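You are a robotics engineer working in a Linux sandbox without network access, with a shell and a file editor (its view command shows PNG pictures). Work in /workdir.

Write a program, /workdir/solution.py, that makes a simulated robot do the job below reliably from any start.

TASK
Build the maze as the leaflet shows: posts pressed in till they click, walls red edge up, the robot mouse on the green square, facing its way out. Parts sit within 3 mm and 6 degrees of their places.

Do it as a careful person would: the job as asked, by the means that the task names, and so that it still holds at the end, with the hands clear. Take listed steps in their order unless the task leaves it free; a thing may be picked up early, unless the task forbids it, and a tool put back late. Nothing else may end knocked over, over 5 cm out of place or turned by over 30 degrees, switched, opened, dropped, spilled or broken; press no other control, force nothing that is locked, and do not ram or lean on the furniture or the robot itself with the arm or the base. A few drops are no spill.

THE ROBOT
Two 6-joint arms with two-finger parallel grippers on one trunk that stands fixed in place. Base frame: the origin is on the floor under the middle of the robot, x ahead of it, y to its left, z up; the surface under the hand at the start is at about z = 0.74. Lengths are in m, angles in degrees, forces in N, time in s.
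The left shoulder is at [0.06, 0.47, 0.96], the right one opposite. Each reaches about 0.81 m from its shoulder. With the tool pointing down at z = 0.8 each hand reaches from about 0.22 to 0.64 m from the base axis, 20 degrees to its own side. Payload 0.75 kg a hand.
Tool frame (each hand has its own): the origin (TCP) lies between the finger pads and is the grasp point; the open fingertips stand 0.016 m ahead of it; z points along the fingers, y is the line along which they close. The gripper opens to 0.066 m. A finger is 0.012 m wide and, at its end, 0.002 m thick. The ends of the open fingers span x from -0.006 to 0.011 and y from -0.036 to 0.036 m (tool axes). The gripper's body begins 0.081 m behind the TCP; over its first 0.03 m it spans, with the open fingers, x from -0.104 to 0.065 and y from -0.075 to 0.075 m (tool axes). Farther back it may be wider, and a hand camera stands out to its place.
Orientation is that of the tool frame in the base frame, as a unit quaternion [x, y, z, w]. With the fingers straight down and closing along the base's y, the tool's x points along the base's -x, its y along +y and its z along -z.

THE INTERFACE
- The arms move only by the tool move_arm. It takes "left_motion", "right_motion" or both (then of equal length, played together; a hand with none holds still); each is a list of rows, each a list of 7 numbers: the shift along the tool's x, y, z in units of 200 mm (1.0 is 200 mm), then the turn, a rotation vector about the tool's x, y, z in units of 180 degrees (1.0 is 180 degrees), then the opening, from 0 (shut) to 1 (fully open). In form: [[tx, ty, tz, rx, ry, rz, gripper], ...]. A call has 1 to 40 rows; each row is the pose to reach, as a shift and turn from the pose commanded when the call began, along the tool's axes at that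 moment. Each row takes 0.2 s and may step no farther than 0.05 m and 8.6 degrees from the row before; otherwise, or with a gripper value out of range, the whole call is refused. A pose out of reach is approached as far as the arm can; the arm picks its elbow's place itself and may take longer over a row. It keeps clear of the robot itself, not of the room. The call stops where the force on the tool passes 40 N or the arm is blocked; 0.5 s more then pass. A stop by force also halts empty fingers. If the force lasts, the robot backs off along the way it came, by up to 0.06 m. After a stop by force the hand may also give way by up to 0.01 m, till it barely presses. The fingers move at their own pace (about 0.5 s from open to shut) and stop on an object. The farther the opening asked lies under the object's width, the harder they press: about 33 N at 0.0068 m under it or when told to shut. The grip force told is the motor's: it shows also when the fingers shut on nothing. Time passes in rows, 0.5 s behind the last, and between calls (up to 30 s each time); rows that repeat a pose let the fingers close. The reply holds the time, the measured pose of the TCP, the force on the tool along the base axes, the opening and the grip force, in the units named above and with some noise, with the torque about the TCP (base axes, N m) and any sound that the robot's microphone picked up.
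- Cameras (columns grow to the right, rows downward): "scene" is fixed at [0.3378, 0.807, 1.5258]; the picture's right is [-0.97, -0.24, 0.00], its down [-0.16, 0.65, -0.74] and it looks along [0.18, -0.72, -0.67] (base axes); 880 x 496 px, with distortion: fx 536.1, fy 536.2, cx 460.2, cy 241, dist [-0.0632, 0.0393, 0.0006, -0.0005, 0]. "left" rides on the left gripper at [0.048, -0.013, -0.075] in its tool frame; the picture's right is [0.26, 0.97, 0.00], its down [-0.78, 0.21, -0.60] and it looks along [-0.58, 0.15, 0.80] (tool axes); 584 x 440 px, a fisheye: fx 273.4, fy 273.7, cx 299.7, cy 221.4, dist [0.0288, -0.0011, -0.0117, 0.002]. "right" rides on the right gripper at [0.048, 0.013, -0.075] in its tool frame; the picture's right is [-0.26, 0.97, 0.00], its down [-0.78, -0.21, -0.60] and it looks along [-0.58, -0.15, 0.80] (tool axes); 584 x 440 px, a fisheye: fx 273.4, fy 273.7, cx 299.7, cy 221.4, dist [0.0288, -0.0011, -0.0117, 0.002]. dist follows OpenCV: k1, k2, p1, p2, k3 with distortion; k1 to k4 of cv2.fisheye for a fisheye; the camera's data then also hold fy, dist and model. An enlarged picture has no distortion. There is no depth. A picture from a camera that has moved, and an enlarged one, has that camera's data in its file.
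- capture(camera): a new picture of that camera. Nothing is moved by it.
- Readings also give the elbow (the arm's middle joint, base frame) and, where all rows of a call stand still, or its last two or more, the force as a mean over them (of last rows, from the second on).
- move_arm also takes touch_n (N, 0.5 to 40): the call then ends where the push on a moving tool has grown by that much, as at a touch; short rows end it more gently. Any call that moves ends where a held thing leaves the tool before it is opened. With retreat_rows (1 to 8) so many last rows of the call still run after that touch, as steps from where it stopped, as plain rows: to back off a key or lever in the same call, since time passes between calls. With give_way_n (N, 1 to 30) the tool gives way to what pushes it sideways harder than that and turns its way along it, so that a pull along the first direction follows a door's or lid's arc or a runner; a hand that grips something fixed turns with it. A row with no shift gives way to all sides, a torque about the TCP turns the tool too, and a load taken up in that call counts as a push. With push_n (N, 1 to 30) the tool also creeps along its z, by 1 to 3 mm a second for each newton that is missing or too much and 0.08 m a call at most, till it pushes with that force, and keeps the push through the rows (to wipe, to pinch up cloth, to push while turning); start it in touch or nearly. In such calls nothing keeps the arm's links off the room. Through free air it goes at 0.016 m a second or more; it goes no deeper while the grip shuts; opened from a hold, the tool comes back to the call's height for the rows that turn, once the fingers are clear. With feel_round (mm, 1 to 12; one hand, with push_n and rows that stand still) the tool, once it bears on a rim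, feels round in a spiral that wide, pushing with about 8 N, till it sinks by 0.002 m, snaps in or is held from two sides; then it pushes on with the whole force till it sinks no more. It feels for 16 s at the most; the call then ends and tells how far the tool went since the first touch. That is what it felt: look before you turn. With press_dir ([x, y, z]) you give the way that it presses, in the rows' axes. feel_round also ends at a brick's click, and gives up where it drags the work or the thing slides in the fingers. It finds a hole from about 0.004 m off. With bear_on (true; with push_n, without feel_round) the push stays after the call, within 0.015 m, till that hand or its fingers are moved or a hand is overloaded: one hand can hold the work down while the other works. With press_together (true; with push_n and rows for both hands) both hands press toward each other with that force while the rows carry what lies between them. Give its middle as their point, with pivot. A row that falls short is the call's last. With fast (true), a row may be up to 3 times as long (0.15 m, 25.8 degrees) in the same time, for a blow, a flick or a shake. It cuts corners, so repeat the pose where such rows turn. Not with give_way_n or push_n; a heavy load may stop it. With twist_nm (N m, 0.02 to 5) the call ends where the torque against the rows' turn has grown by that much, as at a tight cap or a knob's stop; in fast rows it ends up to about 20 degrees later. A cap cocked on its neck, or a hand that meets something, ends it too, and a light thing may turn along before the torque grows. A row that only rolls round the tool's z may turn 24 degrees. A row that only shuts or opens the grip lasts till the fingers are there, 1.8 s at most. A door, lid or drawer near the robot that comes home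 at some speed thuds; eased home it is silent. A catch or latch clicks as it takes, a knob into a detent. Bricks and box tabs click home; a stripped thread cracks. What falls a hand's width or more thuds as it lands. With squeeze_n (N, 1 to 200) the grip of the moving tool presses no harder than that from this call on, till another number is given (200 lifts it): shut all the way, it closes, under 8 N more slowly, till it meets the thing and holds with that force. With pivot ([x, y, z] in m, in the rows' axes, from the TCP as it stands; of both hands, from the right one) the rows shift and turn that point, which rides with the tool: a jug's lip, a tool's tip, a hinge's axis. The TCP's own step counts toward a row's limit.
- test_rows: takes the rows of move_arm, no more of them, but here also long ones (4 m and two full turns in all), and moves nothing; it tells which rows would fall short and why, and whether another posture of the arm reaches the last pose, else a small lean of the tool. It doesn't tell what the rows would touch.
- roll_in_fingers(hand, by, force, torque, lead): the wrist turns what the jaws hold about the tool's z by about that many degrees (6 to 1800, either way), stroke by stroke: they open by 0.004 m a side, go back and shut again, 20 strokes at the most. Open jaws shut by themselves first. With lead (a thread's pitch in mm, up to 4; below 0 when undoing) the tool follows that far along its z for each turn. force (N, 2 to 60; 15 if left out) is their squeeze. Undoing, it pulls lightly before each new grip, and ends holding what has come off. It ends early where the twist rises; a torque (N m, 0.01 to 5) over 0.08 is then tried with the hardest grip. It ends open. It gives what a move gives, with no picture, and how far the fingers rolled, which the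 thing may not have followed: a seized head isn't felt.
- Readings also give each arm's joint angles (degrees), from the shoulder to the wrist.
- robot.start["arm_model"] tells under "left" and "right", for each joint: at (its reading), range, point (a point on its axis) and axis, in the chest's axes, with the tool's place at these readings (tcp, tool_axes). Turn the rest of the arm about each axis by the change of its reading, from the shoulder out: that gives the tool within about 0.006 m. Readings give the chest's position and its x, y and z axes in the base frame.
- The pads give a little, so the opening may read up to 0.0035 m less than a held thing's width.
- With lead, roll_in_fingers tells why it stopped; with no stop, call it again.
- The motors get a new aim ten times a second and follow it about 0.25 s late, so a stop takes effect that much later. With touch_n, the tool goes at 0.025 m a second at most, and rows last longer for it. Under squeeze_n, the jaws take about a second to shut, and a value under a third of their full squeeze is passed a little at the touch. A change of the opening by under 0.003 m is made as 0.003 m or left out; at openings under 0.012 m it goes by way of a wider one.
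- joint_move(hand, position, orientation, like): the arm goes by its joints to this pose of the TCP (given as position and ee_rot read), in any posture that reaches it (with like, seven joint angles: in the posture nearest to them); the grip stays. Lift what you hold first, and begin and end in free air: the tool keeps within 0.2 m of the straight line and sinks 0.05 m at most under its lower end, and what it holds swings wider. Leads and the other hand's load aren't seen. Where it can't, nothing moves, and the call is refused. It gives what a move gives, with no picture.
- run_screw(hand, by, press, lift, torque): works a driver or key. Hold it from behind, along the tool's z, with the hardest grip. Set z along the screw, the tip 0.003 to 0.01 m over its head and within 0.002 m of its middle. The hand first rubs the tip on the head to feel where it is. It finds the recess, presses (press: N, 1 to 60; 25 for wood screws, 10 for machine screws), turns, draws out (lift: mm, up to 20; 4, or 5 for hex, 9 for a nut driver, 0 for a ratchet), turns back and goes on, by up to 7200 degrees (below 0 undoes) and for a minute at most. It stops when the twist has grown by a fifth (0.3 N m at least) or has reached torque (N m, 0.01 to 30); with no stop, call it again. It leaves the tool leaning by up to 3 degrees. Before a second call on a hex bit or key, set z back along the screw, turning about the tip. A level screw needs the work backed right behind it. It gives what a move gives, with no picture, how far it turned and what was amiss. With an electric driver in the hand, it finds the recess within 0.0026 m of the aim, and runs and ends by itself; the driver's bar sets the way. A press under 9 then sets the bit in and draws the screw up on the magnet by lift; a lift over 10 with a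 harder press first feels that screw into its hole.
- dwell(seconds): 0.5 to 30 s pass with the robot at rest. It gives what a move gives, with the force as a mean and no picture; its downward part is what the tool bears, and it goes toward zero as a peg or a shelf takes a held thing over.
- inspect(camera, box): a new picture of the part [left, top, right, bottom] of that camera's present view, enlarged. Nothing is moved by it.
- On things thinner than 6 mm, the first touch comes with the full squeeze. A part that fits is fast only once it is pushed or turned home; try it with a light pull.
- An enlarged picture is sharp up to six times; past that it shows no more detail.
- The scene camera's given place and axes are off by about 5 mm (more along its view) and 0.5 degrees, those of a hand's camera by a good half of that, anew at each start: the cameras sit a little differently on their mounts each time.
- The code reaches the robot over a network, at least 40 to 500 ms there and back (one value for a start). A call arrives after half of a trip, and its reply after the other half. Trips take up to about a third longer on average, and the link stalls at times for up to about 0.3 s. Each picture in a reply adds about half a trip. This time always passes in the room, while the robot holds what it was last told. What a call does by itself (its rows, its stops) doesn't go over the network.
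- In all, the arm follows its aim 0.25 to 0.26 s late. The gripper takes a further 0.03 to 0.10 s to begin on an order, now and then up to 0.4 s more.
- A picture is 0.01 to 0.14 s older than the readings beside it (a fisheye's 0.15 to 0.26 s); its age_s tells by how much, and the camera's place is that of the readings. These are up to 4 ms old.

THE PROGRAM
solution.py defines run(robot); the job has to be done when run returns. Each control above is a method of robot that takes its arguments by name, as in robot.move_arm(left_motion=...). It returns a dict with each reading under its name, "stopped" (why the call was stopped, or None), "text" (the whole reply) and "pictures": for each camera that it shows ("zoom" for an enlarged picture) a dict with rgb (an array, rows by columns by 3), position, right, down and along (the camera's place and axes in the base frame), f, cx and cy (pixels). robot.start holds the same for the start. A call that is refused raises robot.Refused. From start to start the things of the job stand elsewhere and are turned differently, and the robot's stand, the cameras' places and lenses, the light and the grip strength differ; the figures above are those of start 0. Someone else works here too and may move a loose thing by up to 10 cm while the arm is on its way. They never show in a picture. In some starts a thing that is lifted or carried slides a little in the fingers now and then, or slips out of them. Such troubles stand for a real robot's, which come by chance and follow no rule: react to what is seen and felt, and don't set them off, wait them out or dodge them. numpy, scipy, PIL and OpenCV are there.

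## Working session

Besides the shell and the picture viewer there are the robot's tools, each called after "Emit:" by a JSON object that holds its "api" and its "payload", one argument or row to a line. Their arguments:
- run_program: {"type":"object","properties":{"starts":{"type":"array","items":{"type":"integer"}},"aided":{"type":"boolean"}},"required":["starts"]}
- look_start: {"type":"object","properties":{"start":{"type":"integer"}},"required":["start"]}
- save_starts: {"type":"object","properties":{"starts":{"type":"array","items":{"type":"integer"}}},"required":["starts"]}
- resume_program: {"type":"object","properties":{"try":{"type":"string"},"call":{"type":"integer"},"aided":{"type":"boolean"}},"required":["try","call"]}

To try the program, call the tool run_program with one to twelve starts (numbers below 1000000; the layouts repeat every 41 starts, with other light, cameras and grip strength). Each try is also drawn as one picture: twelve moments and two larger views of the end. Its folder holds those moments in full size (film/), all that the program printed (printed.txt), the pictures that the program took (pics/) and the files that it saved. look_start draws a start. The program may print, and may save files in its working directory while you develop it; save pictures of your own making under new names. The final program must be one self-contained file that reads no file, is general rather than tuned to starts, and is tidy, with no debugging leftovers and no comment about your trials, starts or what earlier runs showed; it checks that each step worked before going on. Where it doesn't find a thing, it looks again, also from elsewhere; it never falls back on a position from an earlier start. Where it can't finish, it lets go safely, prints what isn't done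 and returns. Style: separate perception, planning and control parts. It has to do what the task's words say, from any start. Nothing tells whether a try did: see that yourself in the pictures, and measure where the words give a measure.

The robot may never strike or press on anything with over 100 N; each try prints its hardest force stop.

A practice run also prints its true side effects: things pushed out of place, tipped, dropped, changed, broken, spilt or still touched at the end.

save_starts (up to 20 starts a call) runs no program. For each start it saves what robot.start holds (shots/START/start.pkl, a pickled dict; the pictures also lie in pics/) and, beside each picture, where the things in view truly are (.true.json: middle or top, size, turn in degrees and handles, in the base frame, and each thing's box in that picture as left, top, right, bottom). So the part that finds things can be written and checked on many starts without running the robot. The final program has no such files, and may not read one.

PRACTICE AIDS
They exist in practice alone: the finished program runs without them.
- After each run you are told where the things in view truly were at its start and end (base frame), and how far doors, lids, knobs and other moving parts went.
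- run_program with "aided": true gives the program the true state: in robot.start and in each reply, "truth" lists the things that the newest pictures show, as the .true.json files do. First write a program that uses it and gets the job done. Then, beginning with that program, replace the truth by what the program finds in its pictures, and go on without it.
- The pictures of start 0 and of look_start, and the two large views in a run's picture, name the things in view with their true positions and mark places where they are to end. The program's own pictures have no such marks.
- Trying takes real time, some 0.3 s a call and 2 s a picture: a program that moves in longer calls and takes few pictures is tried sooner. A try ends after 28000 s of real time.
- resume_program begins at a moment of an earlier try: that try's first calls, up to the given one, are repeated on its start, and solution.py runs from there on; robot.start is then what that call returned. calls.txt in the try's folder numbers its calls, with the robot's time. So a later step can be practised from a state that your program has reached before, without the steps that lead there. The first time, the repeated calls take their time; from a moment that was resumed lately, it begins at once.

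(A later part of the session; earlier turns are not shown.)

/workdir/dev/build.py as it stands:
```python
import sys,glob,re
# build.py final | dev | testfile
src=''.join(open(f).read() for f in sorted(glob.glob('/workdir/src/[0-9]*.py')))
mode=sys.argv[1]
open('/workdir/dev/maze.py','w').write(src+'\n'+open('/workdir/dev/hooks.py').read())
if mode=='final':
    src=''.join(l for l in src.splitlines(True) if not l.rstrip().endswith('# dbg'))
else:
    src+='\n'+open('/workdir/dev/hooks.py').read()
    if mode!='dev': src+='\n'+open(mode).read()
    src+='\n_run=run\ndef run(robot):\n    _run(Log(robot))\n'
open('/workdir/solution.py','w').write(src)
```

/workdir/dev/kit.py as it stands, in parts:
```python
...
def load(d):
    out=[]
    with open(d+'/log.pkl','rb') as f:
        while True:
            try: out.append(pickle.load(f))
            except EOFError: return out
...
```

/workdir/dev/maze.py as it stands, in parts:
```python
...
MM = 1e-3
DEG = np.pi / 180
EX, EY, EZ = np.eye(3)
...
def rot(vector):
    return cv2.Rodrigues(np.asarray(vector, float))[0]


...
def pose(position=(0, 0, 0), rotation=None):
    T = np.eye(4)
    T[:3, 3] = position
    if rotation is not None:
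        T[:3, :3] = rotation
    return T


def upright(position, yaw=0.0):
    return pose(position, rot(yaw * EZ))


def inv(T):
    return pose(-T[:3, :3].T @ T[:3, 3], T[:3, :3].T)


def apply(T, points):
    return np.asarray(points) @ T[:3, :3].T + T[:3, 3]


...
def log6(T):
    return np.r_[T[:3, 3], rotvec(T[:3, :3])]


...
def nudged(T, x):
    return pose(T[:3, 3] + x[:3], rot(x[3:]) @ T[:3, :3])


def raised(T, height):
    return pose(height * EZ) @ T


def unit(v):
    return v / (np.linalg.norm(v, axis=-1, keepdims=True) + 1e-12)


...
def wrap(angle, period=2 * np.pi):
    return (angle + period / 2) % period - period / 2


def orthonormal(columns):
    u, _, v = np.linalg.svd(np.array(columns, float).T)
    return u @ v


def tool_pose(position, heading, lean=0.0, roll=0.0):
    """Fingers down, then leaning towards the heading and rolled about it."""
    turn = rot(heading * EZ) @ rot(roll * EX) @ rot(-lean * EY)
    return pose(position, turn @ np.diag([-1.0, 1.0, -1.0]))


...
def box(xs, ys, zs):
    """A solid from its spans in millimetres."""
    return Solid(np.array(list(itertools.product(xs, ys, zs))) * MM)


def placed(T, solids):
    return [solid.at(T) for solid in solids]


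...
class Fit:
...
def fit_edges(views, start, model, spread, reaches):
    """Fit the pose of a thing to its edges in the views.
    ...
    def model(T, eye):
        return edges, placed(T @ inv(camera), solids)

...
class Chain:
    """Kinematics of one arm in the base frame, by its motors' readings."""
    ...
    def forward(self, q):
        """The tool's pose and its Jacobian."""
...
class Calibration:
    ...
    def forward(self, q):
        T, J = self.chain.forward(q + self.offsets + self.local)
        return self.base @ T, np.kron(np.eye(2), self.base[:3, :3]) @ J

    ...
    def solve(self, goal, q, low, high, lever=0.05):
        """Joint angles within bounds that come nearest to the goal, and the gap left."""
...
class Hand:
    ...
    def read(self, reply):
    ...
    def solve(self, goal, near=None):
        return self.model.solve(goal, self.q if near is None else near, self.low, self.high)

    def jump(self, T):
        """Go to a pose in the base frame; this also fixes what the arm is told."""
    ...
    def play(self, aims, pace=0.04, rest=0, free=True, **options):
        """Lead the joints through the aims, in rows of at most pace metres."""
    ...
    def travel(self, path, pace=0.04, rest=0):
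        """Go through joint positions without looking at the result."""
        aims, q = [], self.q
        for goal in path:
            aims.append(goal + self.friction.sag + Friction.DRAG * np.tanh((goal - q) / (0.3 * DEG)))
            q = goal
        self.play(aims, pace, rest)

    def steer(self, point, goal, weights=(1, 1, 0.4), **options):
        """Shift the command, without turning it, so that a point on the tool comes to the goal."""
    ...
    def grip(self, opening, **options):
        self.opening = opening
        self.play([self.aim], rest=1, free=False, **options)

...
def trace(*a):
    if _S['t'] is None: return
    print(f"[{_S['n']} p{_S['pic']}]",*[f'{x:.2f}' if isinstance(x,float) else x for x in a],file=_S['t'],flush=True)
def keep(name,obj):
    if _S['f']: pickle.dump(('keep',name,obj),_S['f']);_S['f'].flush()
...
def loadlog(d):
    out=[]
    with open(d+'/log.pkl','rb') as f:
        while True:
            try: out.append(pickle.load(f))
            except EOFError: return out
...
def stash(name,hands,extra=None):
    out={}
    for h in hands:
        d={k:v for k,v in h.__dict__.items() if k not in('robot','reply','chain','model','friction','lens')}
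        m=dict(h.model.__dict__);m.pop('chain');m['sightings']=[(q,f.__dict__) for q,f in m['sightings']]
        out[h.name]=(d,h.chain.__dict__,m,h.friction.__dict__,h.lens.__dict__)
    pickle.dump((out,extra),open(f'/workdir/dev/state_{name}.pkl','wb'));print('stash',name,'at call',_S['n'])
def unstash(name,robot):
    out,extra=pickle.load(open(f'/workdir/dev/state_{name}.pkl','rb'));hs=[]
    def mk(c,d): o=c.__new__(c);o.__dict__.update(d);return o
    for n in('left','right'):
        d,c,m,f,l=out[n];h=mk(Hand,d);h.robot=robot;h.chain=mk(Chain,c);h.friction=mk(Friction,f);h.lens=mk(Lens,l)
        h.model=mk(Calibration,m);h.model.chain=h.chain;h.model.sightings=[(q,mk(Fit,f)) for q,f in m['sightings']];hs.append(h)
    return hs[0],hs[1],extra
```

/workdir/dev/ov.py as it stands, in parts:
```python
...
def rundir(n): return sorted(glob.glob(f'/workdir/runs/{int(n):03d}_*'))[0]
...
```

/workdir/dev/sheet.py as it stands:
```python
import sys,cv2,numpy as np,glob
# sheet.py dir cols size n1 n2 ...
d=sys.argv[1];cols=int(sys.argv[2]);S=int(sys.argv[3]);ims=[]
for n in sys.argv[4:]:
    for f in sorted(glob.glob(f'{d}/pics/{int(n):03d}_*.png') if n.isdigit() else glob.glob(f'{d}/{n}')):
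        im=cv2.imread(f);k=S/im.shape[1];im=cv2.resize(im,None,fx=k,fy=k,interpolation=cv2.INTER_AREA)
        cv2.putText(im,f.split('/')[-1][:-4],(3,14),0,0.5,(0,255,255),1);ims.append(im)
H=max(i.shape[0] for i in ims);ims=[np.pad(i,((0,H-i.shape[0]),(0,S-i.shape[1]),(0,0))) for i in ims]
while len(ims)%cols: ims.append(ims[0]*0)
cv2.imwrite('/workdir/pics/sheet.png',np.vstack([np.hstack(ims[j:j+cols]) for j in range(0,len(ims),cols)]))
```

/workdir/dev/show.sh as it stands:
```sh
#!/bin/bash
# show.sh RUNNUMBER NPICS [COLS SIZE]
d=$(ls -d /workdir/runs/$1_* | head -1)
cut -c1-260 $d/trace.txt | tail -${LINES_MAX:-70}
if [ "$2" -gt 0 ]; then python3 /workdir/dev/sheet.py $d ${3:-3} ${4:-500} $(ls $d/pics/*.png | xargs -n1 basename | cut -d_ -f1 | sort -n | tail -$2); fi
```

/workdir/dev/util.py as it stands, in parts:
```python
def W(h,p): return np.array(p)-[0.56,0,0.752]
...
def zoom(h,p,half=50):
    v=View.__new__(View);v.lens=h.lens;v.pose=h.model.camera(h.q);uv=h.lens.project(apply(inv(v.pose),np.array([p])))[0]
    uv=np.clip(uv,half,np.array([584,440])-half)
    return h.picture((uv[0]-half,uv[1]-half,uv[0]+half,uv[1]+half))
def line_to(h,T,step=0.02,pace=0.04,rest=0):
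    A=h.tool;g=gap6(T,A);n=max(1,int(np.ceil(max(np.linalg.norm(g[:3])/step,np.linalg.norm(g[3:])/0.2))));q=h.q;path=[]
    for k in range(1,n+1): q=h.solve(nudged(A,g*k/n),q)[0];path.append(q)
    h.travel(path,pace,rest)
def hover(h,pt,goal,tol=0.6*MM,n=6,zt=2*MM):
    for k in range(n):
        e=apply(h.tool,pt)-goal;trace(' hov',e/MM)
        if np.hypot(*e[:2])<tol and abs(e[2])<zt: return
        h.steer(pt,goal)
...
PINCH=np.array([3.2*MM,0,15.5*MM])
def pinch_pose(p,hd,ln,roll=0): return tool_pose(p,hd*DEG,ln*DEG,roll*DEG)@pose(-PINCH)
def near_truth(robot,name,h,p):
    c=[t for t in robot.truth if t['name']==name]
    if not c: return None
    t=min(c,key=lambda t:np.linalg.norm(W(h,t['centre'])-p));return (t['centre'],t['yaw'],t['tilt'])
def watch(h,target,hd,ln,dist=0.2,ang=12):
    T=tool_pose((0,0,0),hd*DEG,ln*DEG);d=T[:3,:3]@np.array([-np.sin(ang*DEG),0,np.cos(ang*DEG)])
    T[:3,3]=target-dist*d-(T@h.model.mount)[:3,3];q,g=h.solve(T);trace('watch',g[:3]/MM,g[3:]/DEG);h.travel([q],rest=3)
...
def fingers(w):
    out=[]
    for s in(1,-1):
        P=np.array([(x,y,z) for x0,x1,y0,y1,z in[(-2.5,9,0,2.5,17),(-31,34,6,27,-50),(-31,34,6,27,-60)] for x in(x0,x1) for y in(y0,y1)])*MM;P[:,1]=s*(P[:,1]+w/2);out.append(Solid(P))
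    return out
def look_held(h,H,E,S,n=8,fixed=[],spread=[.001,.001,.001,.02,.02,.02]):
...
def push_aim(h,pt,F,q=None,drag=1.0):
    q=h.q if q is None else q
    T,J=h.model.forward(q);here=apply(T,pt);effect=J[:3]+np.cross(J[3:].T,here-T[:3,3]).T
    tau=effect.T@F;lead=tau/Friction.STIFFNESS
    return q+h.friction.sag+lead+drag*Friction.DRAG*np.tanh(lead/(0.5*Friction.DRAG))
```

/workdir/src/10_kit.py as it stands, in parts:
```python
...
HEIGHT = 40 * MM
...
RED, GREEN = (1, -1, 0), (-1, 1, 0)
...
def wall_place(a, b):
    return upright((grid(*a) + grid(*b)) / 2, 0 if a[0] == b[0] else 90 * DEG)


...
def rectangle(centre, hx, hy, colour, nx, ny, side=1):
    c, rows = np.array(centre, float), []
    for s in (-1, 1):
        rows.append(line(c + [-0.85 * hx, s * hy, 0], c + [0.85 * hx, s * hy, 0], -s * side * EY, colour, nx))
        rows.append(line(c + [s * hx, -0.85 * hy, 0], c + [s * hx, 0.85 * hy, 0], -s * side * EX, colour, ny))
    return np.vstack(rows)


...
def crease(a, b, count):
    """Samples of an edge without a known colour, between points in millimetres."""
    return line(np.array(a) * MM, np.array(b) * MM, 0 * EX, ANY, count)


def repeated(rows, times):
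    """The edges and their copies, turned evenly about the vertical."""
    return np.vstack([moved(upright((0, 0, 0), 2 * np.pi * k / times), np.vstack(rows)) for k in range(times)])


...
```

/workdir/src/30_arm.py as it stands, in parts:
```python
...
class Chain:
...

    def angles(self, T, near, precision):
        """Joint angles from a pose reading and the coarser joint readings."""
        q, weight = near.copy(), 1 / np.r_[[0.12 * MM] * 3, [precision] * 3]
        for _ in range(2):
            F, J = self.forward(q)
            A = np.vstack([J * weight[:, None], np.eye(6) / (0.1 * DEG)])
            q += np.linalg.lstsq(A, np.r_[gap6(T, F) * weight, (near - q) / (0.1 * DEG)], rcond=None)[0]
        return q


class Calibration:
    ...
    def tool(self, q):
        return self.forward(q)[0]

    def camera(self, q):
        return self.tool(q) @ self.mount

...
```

```bash
cd /workdir/dev; python3 - <<'EOF'
from ov import *
lg=loadlog(rundir(27));L,R,H=unstash('post2',None)
for n,kw,d in lg[1:]:
    L.read(d);print(apply(L.tool,PINCH)/MM,L.q/DEG,d['left_force'],d.get('left_mean force'),d['left_wrist_torque'],d['left_grip_width'],d['left_finger_force'],np.array(kw['left_motion'][-1][:6])*[200,200,200,180,180,180],d['clock'])
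print(lg[3][2].keys())
EOF
cd ..; ls runs/027_start0/film; python3 dev/sheet.py runs/027_start0 2 700 'film/*1[01]*.png'
```

```text
[44.57  1.   31.18] [ 39.12  65.02  42.41   8.99  32.88 -13.05] [9.5, -7.9, 8.9] [7.69, -6.11, 8.61] [-0.1, 0.06, 0.06] 0.0184 33.2 [24.83  1.53  9.85 -0.01  3.27  0.4 ] 100.8
[44.26  1.11 31.09] [ 39.17  65.12  42.09   8.56  33.38 -13.09] [-7.2, 5.5, 17.2] [-6.25, 5.1, 15.6] [-0.27, -0.37, 0.05] 0.0184 32.6 [18.15 -1.41  9.73  0.2   2.35  0.14] 101.9
[44.35  1.25 30.31] [ 39.18  65.18  42.11   8.46  33.27 -13.08] [-2.4, 3.7, 20.0] [-1.77, 1.7, 19.4] [-0.42, -0.52, 0.03] 0.0184 32.2 [17.88 -1.43  9.8   0.21  2.34  0.14] 103.1
[43.04  2.4  26.87] [ 39.2   65.24  42.47   8.33  33.26 -13.35] [12.6, -10.4, 21.8] [6.29, -5.19, 23.1] [-0.26, -0.31, -0.01] 0.0185 33.2 [17.7  -1.45  9.94  0.21  2.34  0.14] 104.5
[35.73 10.76  4.42] [ 39.07  66.34  43.19   7.92  34.62 -13.15] [-9.6, 7.6, 2.2] [-2.48, 0.87, 23.62] [-0.04, -0.08, -0.02] 0.0 25.9 [17.52 -1.46 10.07  0.21  2.34  0.14] 105.5
dict_keys(['stopped', 'text', 'clock', 'left_position', 'left_ee_rot', 'left_force', 'left_mean force', 'left_wrist_torque', 'left_grip_width', 'left_finger_force', 'left_joint angles', 'left_elbow', 'right_position', 'right_ee_rot', 'right_force', 'right_mean force', 'right_wrist_torque', 'right_grip_width', 'right_finger_force', 'right_joint angles', 'right_elbow', "left joints allow a turn about the tool's z of", 'chest position', 'chest axes', 'heard', 'truth', 'pictures'])
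00_65s.png
01_70s.png
02_70s.png
03_76s.png
04_83s.png
05_88s.png
06_88s.png
07_94s.png
08_99s.png
09_106s.png
10_106s.png
11_106s.png
```

```bash
cd /workdir; cat dev/common.py dev/util.py > dev/e7.py; cat >> dev/e7.py <<'EOF'
def run(robot):
    L,R,truth=unstash('cal0',robot);rng=np.random.default_rng(0)
    L.opening=0
    for G,ln in((np.array([.0,.03,0]),40),(np.array([-.07,.1,0]),10)):
        T=pinch_pose(G,-45,ln)
        L.travel([L.solve(raised(T,0.08))[0]],rest=1)
        line_to(L,raised(T,0.02),rest=2)
        for z in(8,4,1,-2): L.steer(PINCH,G+z*MM*EZ,free=z>5)
        for k in range(16):
            F=min(3+3*k,11)
            d=rng.normal(size=6)*np.array([.7,.5,.5,1.0,1.0,1.0])*DEG*(k>2)
            L.play([push_aim(L,PINCH,-F*EZ)+d],rest=4,free=False)
            keep('press',(L.aim.copy(),L.q.copy(),L.friction.sag.copy(),L.force,np.array(L.reply['left_wrist_torque']),apply(L.tool,PINCH)))
        L.play([push_aim(L,PINCH,0*EZ)],free=False);line_to(L,raised(T,0.08))
EOF
python3 dev/build.py dev/e7.py
```

```text
(no output)
```

Emit:
{"api": "resume_program", "payload": {
  "try": "runs/019_start0",
  "call": 64
}}

```text
start 0: the program crashed; ended at 134 s after 46 calls; force stops 1, the hardest at 46 N; side effects: none; picture: runs/028_start0/film.png
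truly, at the start (base frame, m): maze wall middle [0.344, -0.26, 0.76], turned -89.0 degrees; maze wall middle [0.395, -0.229, 0.76], turned -70.0 degrees; maze wall middle [0.472, -0.284, 0.76], turned -82.0 degrees; maze wall middle [0.537, -0.32, 0.76], turned -111.0 degrees; maze wall middle [0.61, -0.316, 0.76], turned -99.0 degrees; maze wall middle [0.704, -0.334, 0.76], turned -105.0 degrees; goal beacon middle [0.645, 0.265, 0.77], turned 90.0 degrees; robot mouse middle [0.603, 0.413, 0.756], turned -50.0 degrees; maze post middle [0.455, 0.325, 0.768], turned -90.0 degrees; maze post middle [0.505, 0.325, 0.768], turned -90.0 degrees; maze post middle [0.555, 0.325, 0.768], turned -90.0 degrees; maze post middle [0.455, 0.275, 0.768], turned -90.0 degrees; maze post middle [0.505, 0.275, 0.768], turned -90.0 degrees; maze post middle [0.555, 0.275, 0.768], turned -90.0 degrees
truly, at the end (base frame, m): maze wall middle [0.344, -0.26, 0.76], turned -89.0 degrees; maze wall middle [0.395, -0.229, 0.76], turned -70.0 degrees; maze wall middle [0.472, -0.284, 0.76], turned -82.0 degrees; maze wall middle [0.537, -0.32, 0.76], turned -111.0 degrees; maze wall middle [0.61, -0.316, 0.76], turned -99.0 degrees; maze wall middle [0.704, -0.334, 0.76], turned -105.0 degrees; goal beacon middle [0.645, 0.265, 0.77], turned 90.0 degrees; robot mouse middle [0.603, 0.413, 0.756], turned -50.0 degrees; maze post middle [0.455, 0.325, 0.768], turned -90.0 degrees; maze post middle [0.505, 0.325, 0.768], turned -90.0 degrees; maze post middle [0.555, 0.325, 0.768], turned -90.0 degrees; maze post middle [0.455, 0.275, 0.768], turned -90.0 degrees; maze post middle [0.505, 0.275, 0.768], turned -90.0 degrees; maze post middle [0.555, 0.275, 0.768], turned -90.0 degrees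; leaflet middle [0.85, 0.022, 0.873], turned -93.0 degrees
Traceback (most recent call last):
  File "solution.py", line 865, in run
    _run(Log(robot))
    ~~~~^^^^^^^^^^^^
  File "solution.py", line 859, in run
    L.play([push_aim(L,PINCH,-F*EZ)+d],rest=4,free=False)
    ~~~~~~^^^^^^^^^^^^^^^^^^^^^^^^^^^^^^^^^^^^^^^^^^^^^^^
  File "solution.py", line 650, in play
    raise Trouble(f"the {self.name} arm was held up: {reply['stopped']} {reply['text'][-500:]}")
<run_path>.Trouble: the left arm was held up: stopped in row 3 (left hand): the force on the tool passed its limit at 46 N (the readings are from after the stop); the commanded pose is now the measured one _width: 0.066
right_finger_force: 0.1
right_joint angles: [33.7, -4.4, 0.0, 110.0, 0.0, 65.1, -0.8]
right_elbow: [0.0899, -0.4499, 1.2639]
left joints allow a turn about the tool's z of: [170.0, -180.0]
chest position: [-0.0001, 0.0, 0.96]
chest axes: [[1.0, 0.0, 0.0], [0.0, 1.0, 0.0], [0.0, 0.0, 1.0]]
stops so far: 1, the hardest at 46 N
stopped in row 3 (left hand): the force on the tool passed its limit at 46 N (the readings are from after the stop); the commanded pose is now the measured one
```

```bash
cd /workdir/dev; cat > a4.py <<'EOF'
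from ov import *
lg=loadlog(rundir(28));L,R,H=unstash('cal0',None)
ks=[x[2] for x in lg if x[0]=='keep'];A=[];B=[]
for aim,q,sag,F,M,p in ks:
    J=L.chain.forward(q)[1];tau=-J.T@np.r_[F,M];lead=(aim-q-sag)/DEG
    print(p/MM,lead,F,M,tau);A.append(lead);B.append(tau)
A=np.array(A);B=np.array(B)
for j in range(6):
    c=np.polyfit(A[:,j],B[:,j],1);print(j,c,np.std(B[:,j]-np.polyval(c,A[:,j])))
EOF
python3 a4.py
```

```text
[ 1.46 29.99  4.98] [ 0.01  1.86  0.88  0.03  0.79 -0.09] [-0.74  0.37  9.38] [-0.22 -0.3   0.02] [-0.12  6.41  3.66 -0.11  1.34  0.02]
[ 1.53 29.98  5.09] [ 0.1   2.79  1.5  -0.66  1.53  0.24] [ 3.02 -2.36 14.22] [-0.04 -0.01 -0.01] [ 0.12 10.17  6.61 -0.2   2.31 -0.  ]
[ 1.48 30.01  5.23] [ 0.06  3.79  2.11  0.01  2.04 -0.31] [ 0.92 -0.74 21.28] [-0.05 -0.13  0.  ] [ 0.03 14.41  8.55 -0.2   2.84  0.04]
[ 1.79 29.99  5.19] [ 0.45  4.95  2.27  0.55  2.2  -0.57] [-3.42  4.73 32.52] [-0.11 -0.21 -0.05] [ 0.82 20.6  10.76 -0.14  3.25  0.09]
[ 1.67 29.95  5.22] [ 0.6   4.47  2.17  0.12  1.99 -0.44] [-5.91  7.2  30.4 ] [-0.23 -0.39  0.09] [ 1.12 18.73  9.08 -0.08  2.7  -0.  ]
[ 1.64 29.95  5.11] [-0.51  4.29  2.45 -0.45  2.66  0.17] [-2.44  0.59 28.56] [-0.27 -0.38  0.01] [-0.75 18.89 10.56 -0.3   3.49  0.04]
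[ 1.77 29.89  5.03] [-0.28  4.32  2.9   0.72  1.3  -0.47] [ 1.39 -0.88 28.95] [ 0.06  0.   -0.13] [ 0.03 19.4  11.43 -0.15  3.68  0.13]
[ 1.61 30.42  5.62] [ 1.08  4.84  2.95 -0.08  3.17  0.09] [ 2.31  1.19 25.92] [-0.25 -0.44 -0.02] [ 1.57 17.8  10.61  0.04  3.8   0.1 ]
[ 1.73 30.33  5.56] [ 1.27  5.05  2.7  -0.43  2.57  0.23] [-0.36  3.73 29.46] [-0.17 -0.21  0.03] [ 1.73 19.2  10.57 -0.    3.42 -0.01]
[ 1.96 29.98  5.21] [-0.79  4.54  2.69  0.45  1.59 -0.67] [ 0.53 -2.24 28.67] [ 0.02  0.03 -0.07] [-0.96 19.26 11.39 -0.25  3.68  0.05]
[ 1.7  30.27  5.51] [-0.27  3.94  3.25  0.22  2.84 -0.63] [11.15 -9.91 21.15] [-0.35 -0.34  0.03] [-0.09 17.35 13.16 -0.22  5.4  -0.04]
[ 1.46 30.29  5.53] [ 0.97  5.1   2.81  0.18  2.52 -0.22] [ 1.77  1.29 27.47] [-0.26 -0.31  0.01] [ 1.42 18.63 10.95  0.11  3.82 -0.  ]
[ 1.47 30.22  5.35] [0.68 4.09 3.37 0.28 1.98 0.04] [11.02 -7.32 24.53] [0.01 0.03 0.06] [ 1.17 18.72 13.36  0.09  5.03 -0.05]
[ 1.57 29.86  5.37] [ 0.12  5.38  2.61  0.05  2.25 -0.57] [-3.76  2.93 33.04] [-0.12  0.12  0.16] [-0.01 20.88 11.   -0.22  3.25 -0.23]
[ 1.79 30.01  5.09] [-0.55  4.69  2.8   0.1   1.84  0.17] [ 3.55 -3.83 30.44] [ 0.13  0.   -0.17] [-0.55 21.03 13.06  0.11  4.44  0.2 ]
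[ 1.8  30.12  5.19] [-0.13  5.24  2.22  0.22  2.85 -0.12] [-3.38  3.61 33.15] [-0.16 -0.15 -0.09] [ 0.25 21.15 11.22  0.08  3.48  0.06]
[-71.17 100.66   1.87] [ 0.03  1.64  0.82 -0.1   0.31 -0.06] [ 0.78 -0.53 11.38] [-0.11 -0.04 -0.03] [ 0.03  6.71  3.74 -0.06  0.55  0.02]
[-71.27 100.79   2.11] [ 0.05  2.61  1.05 -0.16  0.71 -0.05] [ 6.6  -5.14 16.52] [ 0.13  0.   -0.02] [ 0.18 10.84  7.52  0.09  1.97  0.03]
[-71.17 100.81   2.17] [ 0.01  3.56  1.21  0.05  1.29 -0.18] [ 7.29 -5.97 21.76] [ 0.05  0.12 -0.05] [ 0.04 13.96  9.39 -0.04  2.29  0.04]
[-71.48 101.25   2.49] [0.7  3.69 2.39 0.28 1.86 0.39] [ 19.07 -13.2   21.08] [ 0.19 -0.08 -0.22] [ 1.05 16.23 13.82  0.55  5.05  0.24]
[-71.23 100.77   2.42] [ 0.21  4.33  1.94 -0.2   0.96 -0.47] [ 8.82 -7.35 30.1 ] [0.04 0.14 0.19] [ 0.24 19.05 12.54 -0.06  2.93 -0.19]
[-71.12 100.41   2.21] [-0.9   3.91  1.88 -0.65 -0.28  0.25] [-6.1   2.35 30.02] [-0.1   0.04 -0.09] [-1.31 15.81  6.81 -0.36 -0.39  0.08]
[-71.25 100.98   2.69] [0.61 4.58 2.06 0.79 1.98 0.18] [ 3.16 -0.19 25.77] [-0.18 -0.42 -0.22] [ 0.85 15.46  8.85  0.54  1.6   0.23]
[-71.16 100.79   2.52] [-1.29  4.48  2.16 -0.23  1.28  0.02] [ 7.82 -9.74 27.78] [ 0.09  0.02 -0.21] [-1.55 17.94 12.17 -0.31  3.07  0.22]
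[-70.93 100.81   2.3 ] [ 0.27  3.63  1.17  0.03 -0.04  0.04] [-1.26  2.32 27.12] [ 0.11  0.18 -0.09] [ 0.45 14.64  6.94  0.15  0.01  0.08]
[-71.04 100.75   2.42] [-0.22  3.96  1.55 -0.11  0.83 -0.77] [ 2.16 -2.95 27.57] [0.02 0.17 0.16] [-0.32 16.1   9.14 -0.28  1.28 -0.17]
[-71.27 100.59   2.49] [-0.26  3.82  1.44 -0.29  1.27 -0.05] [ 0.56 -1.75 24.05] [-0.11 -0.02  0.04] [-0.51 13.96  7.68 -0.1   1.02 -0.05]
[-71.43 100.68   2.56] [-0.18  4.04  2.32  0.36  1.57 -0.56] [ 14.   -12.62  27.16] [0.14 0.02 0.1 ] [-0.22 18.81 14.19  0.16  4.35 -0.08]
[-71.38 100.85   2.76] [1.3  4.41 2.44 0.64 1.85 0.39] [10.48 -4.78 28.9 ] [ 0.14 -0.15 -0.13] [ 1.64 18.43 12.23  0.95  2.99  0.16]
[-71.07 100.47   2.41] [ 0.86  3.73  1.35  0.61 -0.99 -0.03] [-4.03  6.3  32.72] [ 0.28  0.13 -0.03] [ 1.21 16.83  6.96  0.55 -0.79  0.05]
[-71.17 100.65   2.52] [-0.01  3.49  2.07  0.27  0.66  0.12] [ 3.11 -2.15 27.36] [-0.03  0.   -0.14] [ 0.07 16.18  9.35  0.19  1.54  0.14]
0 [1.34 0.07] 0.1512864122650154
1 [3.97 0.52] 1.3822067878168987
2 [3.21 3.13] 1.5813697878845274
3 [ 0.46 -0.02] 0.23829271265563903
4 [1.31 0.69] 0.921895761359816
5 [0.2  0.06] 0.09009045193224775
```

```bash
cd /workdir/dev; python3 - <<'EOF'
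from ov import *
np.set_printoptions(precision=4)
for s in(0,5,11):
  st=pickle.load(open(f'../shots/{s}/start.pkl','rb'))
  for n in('left','right'):
    chest=pose(st["chest position"], orthonormal(st["chest axes"]));c=Chain(st['arm_model'][n],chest)
    q=np.zeros(6);T=np.eye(4);out=[]
    for axis,point,angle in zip(c.axes,c.points,q-c.rest):
        out.append(np.r_[T[:3,:3]@axis,apply(T,point)]);R=rot(axis*angle);T=T@pose(point-R@point,R)
    if s==0 and n=='left' or s==5 and n=='right': print(np.array(out));print(c.forward(q)[0]);print(c.low/DEG,c.high/DEG)
    print(s,n,c.points[1],st['chest position'])
EOF
```

```text
[[ 0.      0.     -1.      0.0601  0.4699  0.9121]
 [ 0.      1.      0.      0.0601  0.4699  0.9601]
 [ 0.      1.      0.      0.1196  0.4699  1.2601]
 [ 0.      0.     -1.      0.1196  0.4699  1.4602]
 [ 0.      1.      0.      0.1196  0.4699  1.5601]
 [ 0.0001  0.     -1.      0.1195  0.4699  1.6649]]
[[ 1.      0.0008 -0.0009  0.1195]
 [-0.0008  1.     -0.      0.4699]
 [ 0.0009  0.      1.      1.7599]
 [ 0.      0.      0.      1.    ]]
[-175. -104.    2. -175. -105. -175.] [175.  70. 178. 175. 126. 175.]
0 left [0.0601 0.4699 0.9601] [0.0001, -0.0001, 0.9601]
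0 right [ 0.0601 -0.4701  0.9601] [0.0001, -0.0001, 0.9601]
5 left [0.06   0.4699 0.9599] [-0.0, -0.0001, 0.9599]
[[ 0.      0.      1.      0.06   -0.4701  0.9118]
 [ 0.      1.      0.      0.06   -0.4701  0.9599]
 [ 0.      1.      0.      0.1196 -0.4701  1.2599]
 [-0.0001 -0.      1.      0.1195 -0.4701  1.4598]
 [ 0.0001  1.     -0.0001  0.1195 -0.4701  1.5599]
 [ 0.      0.0002  1.      0.1195 -0.4701  1.6646]]
[[ 1.     -0.0007 -0.0008  0.1194]
 [ 0.0007  1.      0.0001 -0.47  ]
 [ 0.0008 -0.0001  1.      1.7596]
 [ 0.      0.      0.      1.    ]]
[-175. -104.    2. -175. -105. -175.] [175.  70. 178. 175. 126. 175.]
5 right [ 0.06   -0.4701  0.9599] [-0.0, -0.0001, 0.9599]
11 left [0.06   0.4701 0.9601] [0.0, 0.0001, 0.9601]
11 right [ 0.06   -0.4699  0.9601] [0.0, 0.0001, 0.9601]
```

```bash
cd /workdir; python3 - <<'EOF'
p='src/30_arm.py';s=open(p).read()
s=s.replace('''    def angles(self, T, near''','''    def inverse(self, poses):
        """Joint angles for an array of tool poses, elbow up; NaN where out of reach."""
        shoulder, elbow, wrist = self.points[[1, 2, 4]]
        upper, fore = np.linalg.norm(elbow - shoulder), np.linalg.norm(wrist - elbow)
        reach = poses[:, :3, 3] - np.linalg.norm(self.tool[:3, 3] - wrist) * poses[:, :3, 2] - shoulder
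        length = np.linalg.norm(reach, axis=1)
        slope = np.arccos(reach[:, 2] / length)
        with np.errstate(invalid="ignore"):
            lift = slope - np.arccos((length ** 2 + upper ** 2 - fore ** 2) / (2 * length * upper))
            pitch = slope + np.arccos((length ** 2 + fore ** 2 - upper ** 2) / (2 * length * fore))
        swing = np.arctan2(reach[:, 1], reach[:, 0])
        lift -= np.arccos((upper ** 2 + fore ** 2 - ((wrist - shoulder) ** 2).sum()) / (-2 * upper * fore)) - self.rest[2]
        R = Rotation.from_euler("ZY", np.nan_to_num(np.c_[swing, pitch])).as_matrix().transpose(0, 2, 1) @ poses[:, :3, :3]
        hand = np.sign(self.axes[0, 2])
        return np.c_[hand * swing, lift, pitch - lift, hand * np.arctan2(R[:, 1, 2], R[:, 0, 2]),
                     np.arccos(np.clip(R[:, 2, 2], -1, 1)), hand * np.arctan2(R[:, 2, 1], -R[:, 2, 0])]

    def angles(self, T, near''')
s=s.replace("lift -= np.arccos((upper ** 2 + fore ** 2 - ((wrist - shoulder) ** 2).sum()) / (-2 * upper * fore)) - self.rest[2]","lift -= self.rest[2] - np.arccos(unit(elbow - shoulder) @ unit(wrist - elbow))")
s=s.replace('''    def camera(self, q):''','''    def inverse(self, poses):
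        q = self.chain.inverse(inv(self.base) @ poses) - self.offsets - self.local
        return wrap(q)

    def camera(self, q):''')
open(p,'w').write(s)
p='src/10_kit.py';s=open(p).read()
s+='''WALL_EDGES = np.vstack([rectangle((0, 0, HEIGHT), 37.5 * MM, 5.9 * MM, RED, 20, 5), repeated(
    [crease((-35, 6, 0), (35, 6, 0), 16)]
    + [crease((x, 6, 3), (x, 6, 39), 8) for x in (-37.5, 37.5)]
    + [crease((41, y, 3), (41, y, 39), 6) for y in (-1.6, 1.6)], 2)])
WALL_SOLIDS = [box((-37.5, 37.5), (-6, 6), (0, 40)), box((-41, 41), (-1.6, 1.6), (0, 40))]
'''
open(p,'w').write(s)
EOF
cat >> dev/util.py <<'EOF'
def see(h,T0,E,S,half=70,n=6,at=0.02):
    v=zoom(h,apply(T0,at*EZ),half);v.blinds=placed(h.tool,fingers(h.width));best=None;rng=np.random.default_rng(0)
    for k in range(n):
        f=fit_edges([v],nudged(T0,rng.normal(size=6)*[.002,.002,0,0,0,.02]*(k>0)),lambda T,e:(E,placed(T,S)),[5*MM,5*MM,1*MM,.005,.005,.1],(20,12,6,3))
        if best is None or f.agree>best.agree: best=f
    trace('see',best.agree,best.seen,best.pose[:3,3]/MM,log6(best.pose)[3:]/DEG);return best.pose
def go(h,T,**k):
    q=h.model.inverse(T[None])[0];trace('go',q/DEG);h.travel([q],**k)
def wall_grasp(x,depth,ln,phi):
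    return tool_pose((x*MM,0,HEIGHT-depth*MM),0,ln*DEG)@pose((0,0,0),rot(phi*DEG*EX))@pose(-PINCH)
EOF
cat dev/common.py dev/util.py > dev/e8.py; cat >> dev/e8.py <<'EOF'
def run(robot):
    L,R,H=unstash('post2',robot)
    L.read(robot.start);L.jump(L.told)
    L.grip(32*MM);line_to(L,raised(L.tool,0.06));go(L,pinch_pose((-.12,.2,.15),-45,30))
    for q in(L.q,R.q): h=L if q is L.q else R;trace((h.model.inverse(h.tool[None])[0]-q)/DEG)
    goal=wall_place((2,2),(2,3))
    for ln in(50,55,60):
      for phi in(0,5,8,11): trace(ln,phi,*[h.model.inverse((raised(goal,0.025)@wall_grasp(-30,8,ln,-h.side*phi))[None])[0][[1,2,4]]/DEG for h in(L,R)])
    A=upright(W(R,[0.472,-0.284,0.74]),98*DEG)
    R.opening=32*MM
    go(R,raised(A,0.12)@wall_grasp(-30,8,45,20),rest=3)
    A=see(R,A,WALL_EDGES,WALL_SOLIDS)
    zoom(R,apply(A,[-.04,0,.02]),35)
    G=wall_grasp(-30,8,58,8);T=A@G;P=apply(T,PINCH)
    go(R,raised(T,0.06));line_to(R,raised(T,0.03),rest=3)
    A=see(R,A,WALL_EDGES,WALL_SOLIDS,100);T=A@G;P=apply(T,PINCH)
    hover(R,PINCH,P+0.02*EZ,1*MM);R.steer(PINCH,P+0.008*EZ);hover(R,PINCH,P,1*MM,6,1.5*MM)
    H=inv(R.tool)@A
    R.grip(0);trace('grip',R.width/MM,near_truth(robot,'maze wall',R,P))
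    R.steer(PINCH,P+0.01*EZ);trace(near_truth(robot,'maze wall',R,P))
    line_to(R,raised(T,0.09));trace(near_truth(robot,'maze wall',R,P))
    go(R,raised(goal,0.08)@inv(H));line_to(R,raised(goal,0.055)@inv(H),rest=4)
    trace(near_truth(robot,'maze wall',R,goal[:3,3]),R.width/MM)
    H=look_held(R,H,WALL_EDGES,WALL_SOLIDS,8)
    watch(L,goal[:3,3]+0.05*EZ,-70,70,0.22,8)
    zoom(L,goal[:3,3]+0.05*EZ,80);c=apply(R.tool@H,[.04,0,0]);zoom(L,c,25);c=apply(R.tool@H,[-.04,0,0]);zoom(L,c,25)
    H=look_held(R,H,WALL_EDGES,WALL_SOLIDS,3)
    stash('wall0',(L,R),H)
EOF
python3 dev/build.py dev/e8.py; sed -n 97,101p runs/027_start0/calls.txt
```

```text
97 99.5 s inspect
98 100.8 s move_arm
99 101.9 s move_arm
100 103.1 s move_arm
101 104.5 s move_arm
```

Emit:
{"api": "resume_program", "payload": {
  "try": "runs/027_start0",
  "call": 100,
  "aided": true
}}

```text
start 0: the program crashed; ended at 123 s after 19 calls; force stops 0; side effects: maze wall2 is still touched; picture: runs/029_start0/film.png
truly, at the start (base frame, m): maze wall middle [0.344, -0.26, 0.76], turned -89.0 degrees; maze wall middle [0.395, -0.229, 0.76], turned -70.0 degrees; maze wall middle [0.472, -0.284, 0.76], turned -82.0 degrees; maze wall middle [0.537, -0.32, 0.76], turned -111.0 degrees; maze wall middle [0.61, -0.316, 0.76], turned -99.0 degrees; maze wall middle [0.704, -0.334, 0.76], turned -105.0 degrees; goal beacon middle [0.645, 0.265, 0.77], turned 90.0 degrees; robot mouse middle [0.603, 0.413, 0.756], turned -50.0 degrees; maze post middle [0.455, 0.325, 0.768], turned -90.0 degrees; maze post middle [0.505, 0.325, 0.768], turned -90.0 degrees; maze post middle [0.555, 0.325, 0.768], turned -90.0 degrees; maze post middle [0.455, 0.275, 0.768], turned -90.0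 degrees; maze post middle [0.505, 0.275, 0.768], turned -90.0 degrees; maze post middle [0.555, 0.275, 0.768], turned -90.0 degrees
truly, at the end (base frame, m): maze wall middle [0.344, -0.26, 0.76], turned -89.0 degrees; maze wall middle [0.395, -0.229, 0.76], turned -70.0 degrees; maze wall middle [0.48, -0.284, 0.853], turned -90.0 degrees; maze wall middle [0.537, -0.32, 0.76], turned -111.0 degrees; maze wall middle [0.61, -0.316, 0.76], turned -99.0 degrees; maze wall middle [0.704, -0.334, 0.76], turned -105.0 degrees; goal beacon middle [0.645, 0.265, 0.77], turned 90.0 degrees; robot mouse middle [0.603, 0.413, 0.756], turned -50.0 degrees; maze post middle [0.455, 0.325, 0.768], turned -90.0 degrees; maze post middle [0.505, 0.325, 0.768], turned -90.0 degrees; maze post middle [0.555, 0.325, 0.768], turned -90.0 degrees; maze post middle [0.455, 0.275, 0.768], turned -90.0 degrees; maze post middle [0.505, 0.275, 0.768], turned -90.0 degrees; maze post middle [0.605, 0.0, 0.768], turned -90.0 degrees
  r = _umath_linalg.det(a, signature=signature)
Traceback (most recent call last):
  File "solution.py", line 915, in run
    _run(Log(robot))
    ~~~~^^^^^^^^^^^^
  File "solution.py", line 905, in run
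    go(R,raised(goal,0.08)@inv(H));line_to(R,raised(goal,0.055)@inv(H),rest=4)
    ~~^^^^^^^^^^^^^^^^^^^^^^^^^^^^
  File "solution.py", line 881, in go
    q=h.model.inverse(T[None])[0];trace('go',q/DEG);h.travel([q],**k)
                                                    ~~~~~~~~^^^^^^^^^
  File "solution.py", line 686, in travel
    self.play(aims, pace, rest)
    ~~~~~~~~~^^^^^^^^^^^^^^^^^^
  File "solution.py", line 658, in play
    gaps = np.array([gap6(a, b) for a, b in zip(poses, poses[1:])])
                     ~~~~^^^^^^
  File "solution.py", line 65, in gap6
    return np.r_[goal[:3, 3] - T[:3, 3], rotvec(goal[:3, :3] @ T[:3, :3].T)]
                                         ~~~~~~^^^^^^^^^^^^^^^^^^^^^^^^^^^^
  File "solution.py", line 32, in rotvec
    return Rotation.from_matrix(matrix).as_rotvec()
           ~~~~~~~~~~~~~~~~~~~~^^^^^^^^
  File "scipy/spatial/transform/_rotation.pyx", line 1159, in scipy.spatial.transform._rotation.Rotation.from_matrix
numpy.linalg.LinAlgError: SVD did not converge
```

```bash
cd /workdir; dev/show.sh 029 8 4 450
```

```text
[3 p0] go [ 31.9   10.85 110.01  13.3   33.68 -24.13]
[4 p0] [-0.01 -0.01  0.01  0.05 -0.05 -0.01]
[4 p0] [-0.01  0.    0.01  0.   -0.05  0.04]
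[4 p0] 50 0 [   nan    nan 133.61] [   nan    nan 130.02]
[4 p0] 50 5 [   nan    nan 133.45] [   nan    nan 129.85]
[4 p0] 50 8 [   nan    nan 133.18] [   nan    nan 129.57]
[4 p0] 50 11 [   nan    nan 132.78] [   nan    nan 129.16]
[4 p0] 55 0 [   nan    nan 128.61] [   nan    nan 125.02]
[4 p0] 55 5 [   nan    nan 128.48] [   nan    nan 124.88]
[4 p0] 55 8 [   nan    nan 128.25] [   nan    nan 124.64]
[4 p0] 55 11 [   nan    nan 127.92] [   nan    nan 124.31]
[4 p0] 60 0 [   nan    nan 123.61] [76.38 23.57 51.61]
[4 p0] 60 5 [  nan   nan 123.5] [  nan   nan 119.9]
[4 p0] 60 8 [   nan    nan 123.32] [   nan    nan 119.71]
[4 p0] 60 11 [   nan    nan 123.05] [   nan    nan 119.43]
[4 p0] go [   1.06   15.21  115.63   64.62   50.88 -133.55]
[6 p1] see 59 60 [ -88.36 -283.39  -12.37] [-0.14 -0.16 97.62]
[7 p2] go [  -3.42   33.76  105.99   67.29   67.29 -141.51]
[10 p3] see 96 102 [ -88.31 -282.77  -12.12] [-0.1  -0.23 97.71]
[10 p3]  hov [-1.13 -0.56  7.02]
[11 p3]  hov [-0.94 -1.07 -0.73]
[12 p3]  hov [ 0.27 -1.05  0.06]
[13 p3]  hov [ 0.14 -0.95  0.25]
[14 p3]  hov [-0.31 -0.23  6.19]
[15 p3]  hov [-0.   -0.02 -1.72]
[16 p3]  hov [-0.21  0.1  -0.13]
[17 p3] grip 10.90 ([0.477, -0.283, 0.761], -90.0, 4)
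[18 p3] ([0.477, -0.283, 0.769], -89.0, 4)
[19 p3] ([0.537, -0.32, 0.76], -111.0, 0)
[19 p3] go [ 52.66    nan    nan -61.32 121.78  -4.53]
```

View /workdir/pics/sheet.png

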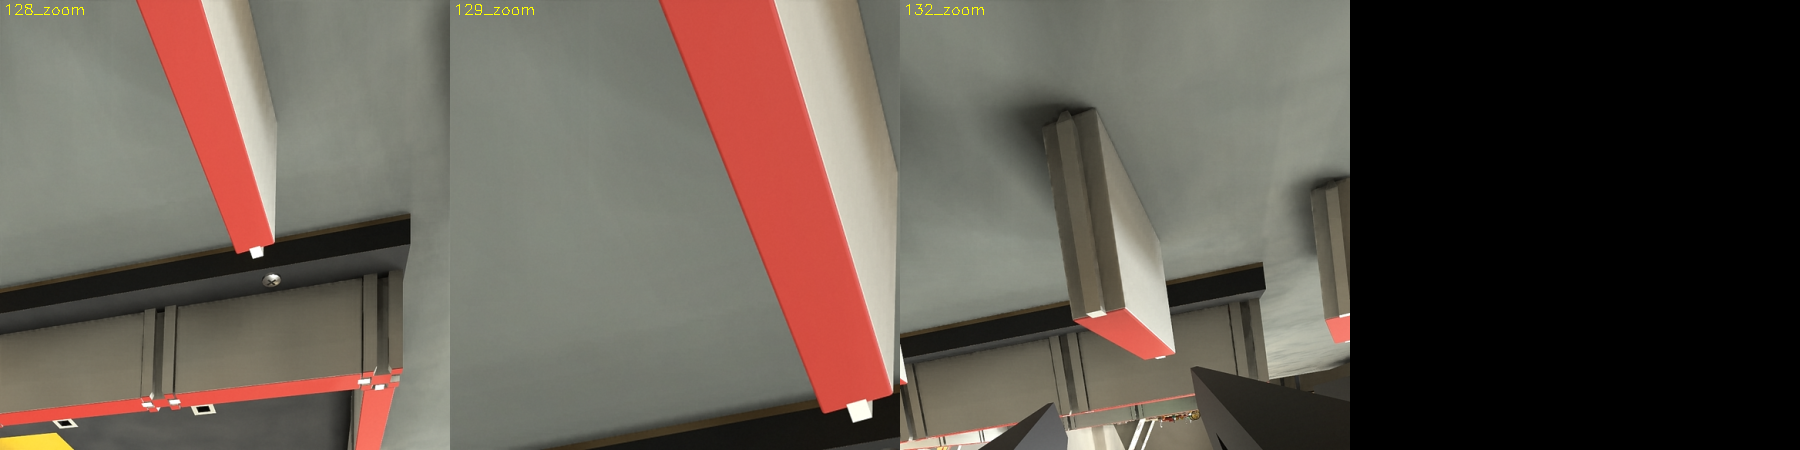

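```bash
cd /workdir; cat dev/common.py dev/util.py > dev/e8.py; cat >> dev/e8.py <<'EOF'
def run(robot):
    L,R,H=unstash('post2',robot)
    L.read(robot.start);L.jump(L.told)
    L.grip(32*MM);line_to(L,raised(L.tool,0.06));go(L,pinch_pose((-.12,.2,.15),-45,30))
    goal=wall_place((2,2),(2,3))
    for ln in(50,55,60):
      for al in(0,5,8,11): trace(ln,al,*[h.model.inverse((raised(goal,0.032)@pose((0,0,0),rot(-h.side*al*DEG*EX))@wall_grasp(-31,9,ln,0))[None])[0][[1,2,4]]/DEG for h in(L,R)])
    A=upright(W(R,[0.472,-0.284,0.74]),98*DEG)
    R.opening=32*MM
    G=wall_grasp(-31,9,57,0);T=A@G;P=apply(T,PINCH)
    go(R,raised(T,0.1));line_to(R,raised(T,0.03),rest=3)
    A=see(R,A,WALL_EDGES,WALL_SOLIDS,100);T=A@G;P=apply(T,PINCH)
    hover(R,PINCH,P+0.02*EZ,1*MM);R.steer(PINCH,P+0.008*EZ);hover(R,PINCH,P,1*MM,6,1.5*MM)
    H=inv(R.tool)@A
    R.grip(0);trace('grip',R.width/MM,near_truth(robot,'maze wall',R,P))
    R.steer(PINCH,P+0.01*EZ);trace(near_truth(robot,'maze wall',R,P))
    line_to(R,raised(T,0.09))
    tilted=goal@pose((0,0,0),rot(9*DEG*EX))
    go(R,pose((-.03,-.02,.085))@tilted@inv(H));line_to(R,raised(tilted,0.055)@inv(H),rest=4)
    trace(near_truth(robot,'maze wall',R,goal[:3,3]),R.width/MM)
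    H=look_held(R,H,WALL_EDGES,WALL_SOLIDS,8)
    watch(L,goal[:3,3]+0.05*EZ,-65,72,0.25,8)
    zoom(L,goal[:3,3]+0.05*EZ,80);c=apply(R.tool@H,[.04,0,0]);zoom(L,c,25);c=apply(R.tool@H,[-.04,0,0]);zoom(L,c,25)
    H=look_held(R,H,WALL_EDGES,WALL_SOLIDS,3)
    stash('wall0',(L,R),H)
EOF
python3 dev/build.py dev/e8.py
```

```text
(no output)
```

Emit:
{"api": "resume_program", "payload": {
  "try": "runs/027_start0",
  "call": 100,
  "aided": true
}}

```text
start 0: the program ran to its end; ended at 132 s after 22 calls; force stops 0; side effects: maze wall2 is still touched; picture: runs/030_start0/film.png
truly, at the start (base frame, m): maze wall middle [0.344, -0.26, 0.76], turned -89.0 degrees; maze wall middle [0.395, -0.229, 0.76], turned -70.0 degrees; maze wall middle [0.472, -0.284, 0.76], turned -82.0 degrees; maze wall middle [0.537, -0.32, 0.76], turned -111.0 degrees; maze wall middle [0.61, -0.316, 0.76], turned -99.0 degrees; maze wall middle [0.704, -0.334, 0.76], turned -105.0 degrees; goal beacon middle [0.645, 0.265, 0.77], turned 90.0 degrees; robot mouse middle [0.603, 0.413, 0.756], turned -50.0 degrees; maze post middle [0.455, 0.325, 0.768], turned -90.0 degrees; maze post middle [0.505, 0.325, 0.768], turned -90.0 degrees; maze post middle [0.555, 0.325, 0.768], turned -90.0 degrees; maze post middle [0.455, 0.275, 0.768], turned -90.0 degrees; maze post middle [0.505, 0.275, 0.768], turned -90.0 degrees; maze post middle [0.555, 0.275, 0.768], turned -90.0 degrees
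truly, at the end (base frame, m): maze wall middle [0.344, -0.26, 0.76], turned -89.0 degrees; maze wall middle [0.395, -0.229, 0.76], turned -70.0 degrees; maze wall middle [0.649, -0.01, 0.858], turned 167.0 degrees; maze wall middle [0.537, -0.32, 0.76], turned -111.0 degrees; maze wall middle [0.61, -0.316, 0.76], turned -99.0 degrees; maze wall middle [0.704, -0.334, 0.76], turned -105.0 degrees; goal beacon middle [0.645, 0.265, 0.77], turned 90.0 degrees; robot mouse middle [0.603, 0.413, 0.756], turned -50.0 degrees; maze post middle [0.455, 0.325, 0.768], turned -90.0 degrees; maze post middle [0.505, 0.325, 0.768], turned -90.0 degrees; maze post middle [0.555, 0.325, 0.768], turned -90.0 degrees; maze post middle [0.455, 0.275, 0.768], turned -90.0 degrees; maze post middle [0.505, 0.275, 0.768], turned -90.0 degrees; maze post middle [0.605, 0.0, 0.768], turned -90.0 degrees; leaflet middle [0.85, 0.022, 0.873], turned -93.0 degrees
stash wall0 at call 22
```

```bash
cd /workdir; dev/show.sh 030 4 2 584
```

```text
[3 p0] go [ 31.9   10.85 110.01  13.3   33.68 -24.13]
[4 p0] 50 0 [   nan    nan 133.61] [   nan    nan 130.02]
[4 p0] 50 5 [   nan    nan 133.41] [73.52 22.49 52.24]
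[4 p0] 50 8 [76.31 17.01 54.98] [69.11 31.6  46.63]
[4 p0] 50 11 [70.49 29.08 48.07] [66.25 37.7  42.08]
[4 p0] 55 0 [   nan    nan 128.61] [   nan    nan 125.02]
[4 p0] 55 5 [78.08 16.02 55.34] [70.63 31.18 47.65]
[4 p0] 55 8 [72.12 28.29 49.19] [67.84 37.04 43.74]
[4 p0] 55 11 [69.07 34.77 44.99] [65.67 41.74 40.2 ]
[4 p0] 60 0 [   nan    nan 123.61] [75.02 25.19 51.54]
[4 p0] 60 5 [74.33 26.65 50.76] [69.84 35.86 45.79]
[4 p0] 60 8 [71.22 33.15 47.2 ] [67.71 40.4  42.86]
[4 p0] 60 11 [68.95 38.05 44.12] [65.95 44.27 40.14]
[4 p0] go [  -2.8    32.24   97.28   57.72   76.93 -129.69]
[7 p1] see 92 102 [ -88.52 -283.2   -11.96] [ 0.01 -0.07 97.64]
[7 p1]  hov [ 1.81 -0.65  7.19]
[8 p1]  hov [-0.22 -0.32  0.62]
[9 p1]  hov [-1.89  0.17  7.99]
[10 p1]  hov [-1.73 -0.03  0.31]
[11 p1]  hov [-0.45  0.07  0.01]
[12 p1] grip 10.90 ([0.473, -0.283, 0.76], -82.0, 0)
[13 p1] ([0.471, -0.283, 0.77], -82.0, 1)
[14 p1] go [ 50.75  52.02  59.66 -65.27  40.9   97.15]
[16 p1] ([0.649, -0.01, 0.858], 167.0, 52) 10.90
[17 p2] held 192 218 [0.22 0.24 0.72] | 22 87 [89.56 -3.23 55.13] [13.26 -0.37 -1.95] slip [ 0.25 -1.32 -0.99] [-1.16 -0.49  4.03]
[17 p2] watch [ 0. -0.  0.] [ 0.  0. -0.]
[22 p6] held 191 217 [0.05 0.04 0.83] | 18 88 [88.97 -3.56 53.77] [12.65 -1.54 -2.82] slip [ 1.94 -0.51 -0.08] [ 1.01 -1.19 -0.13]
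```

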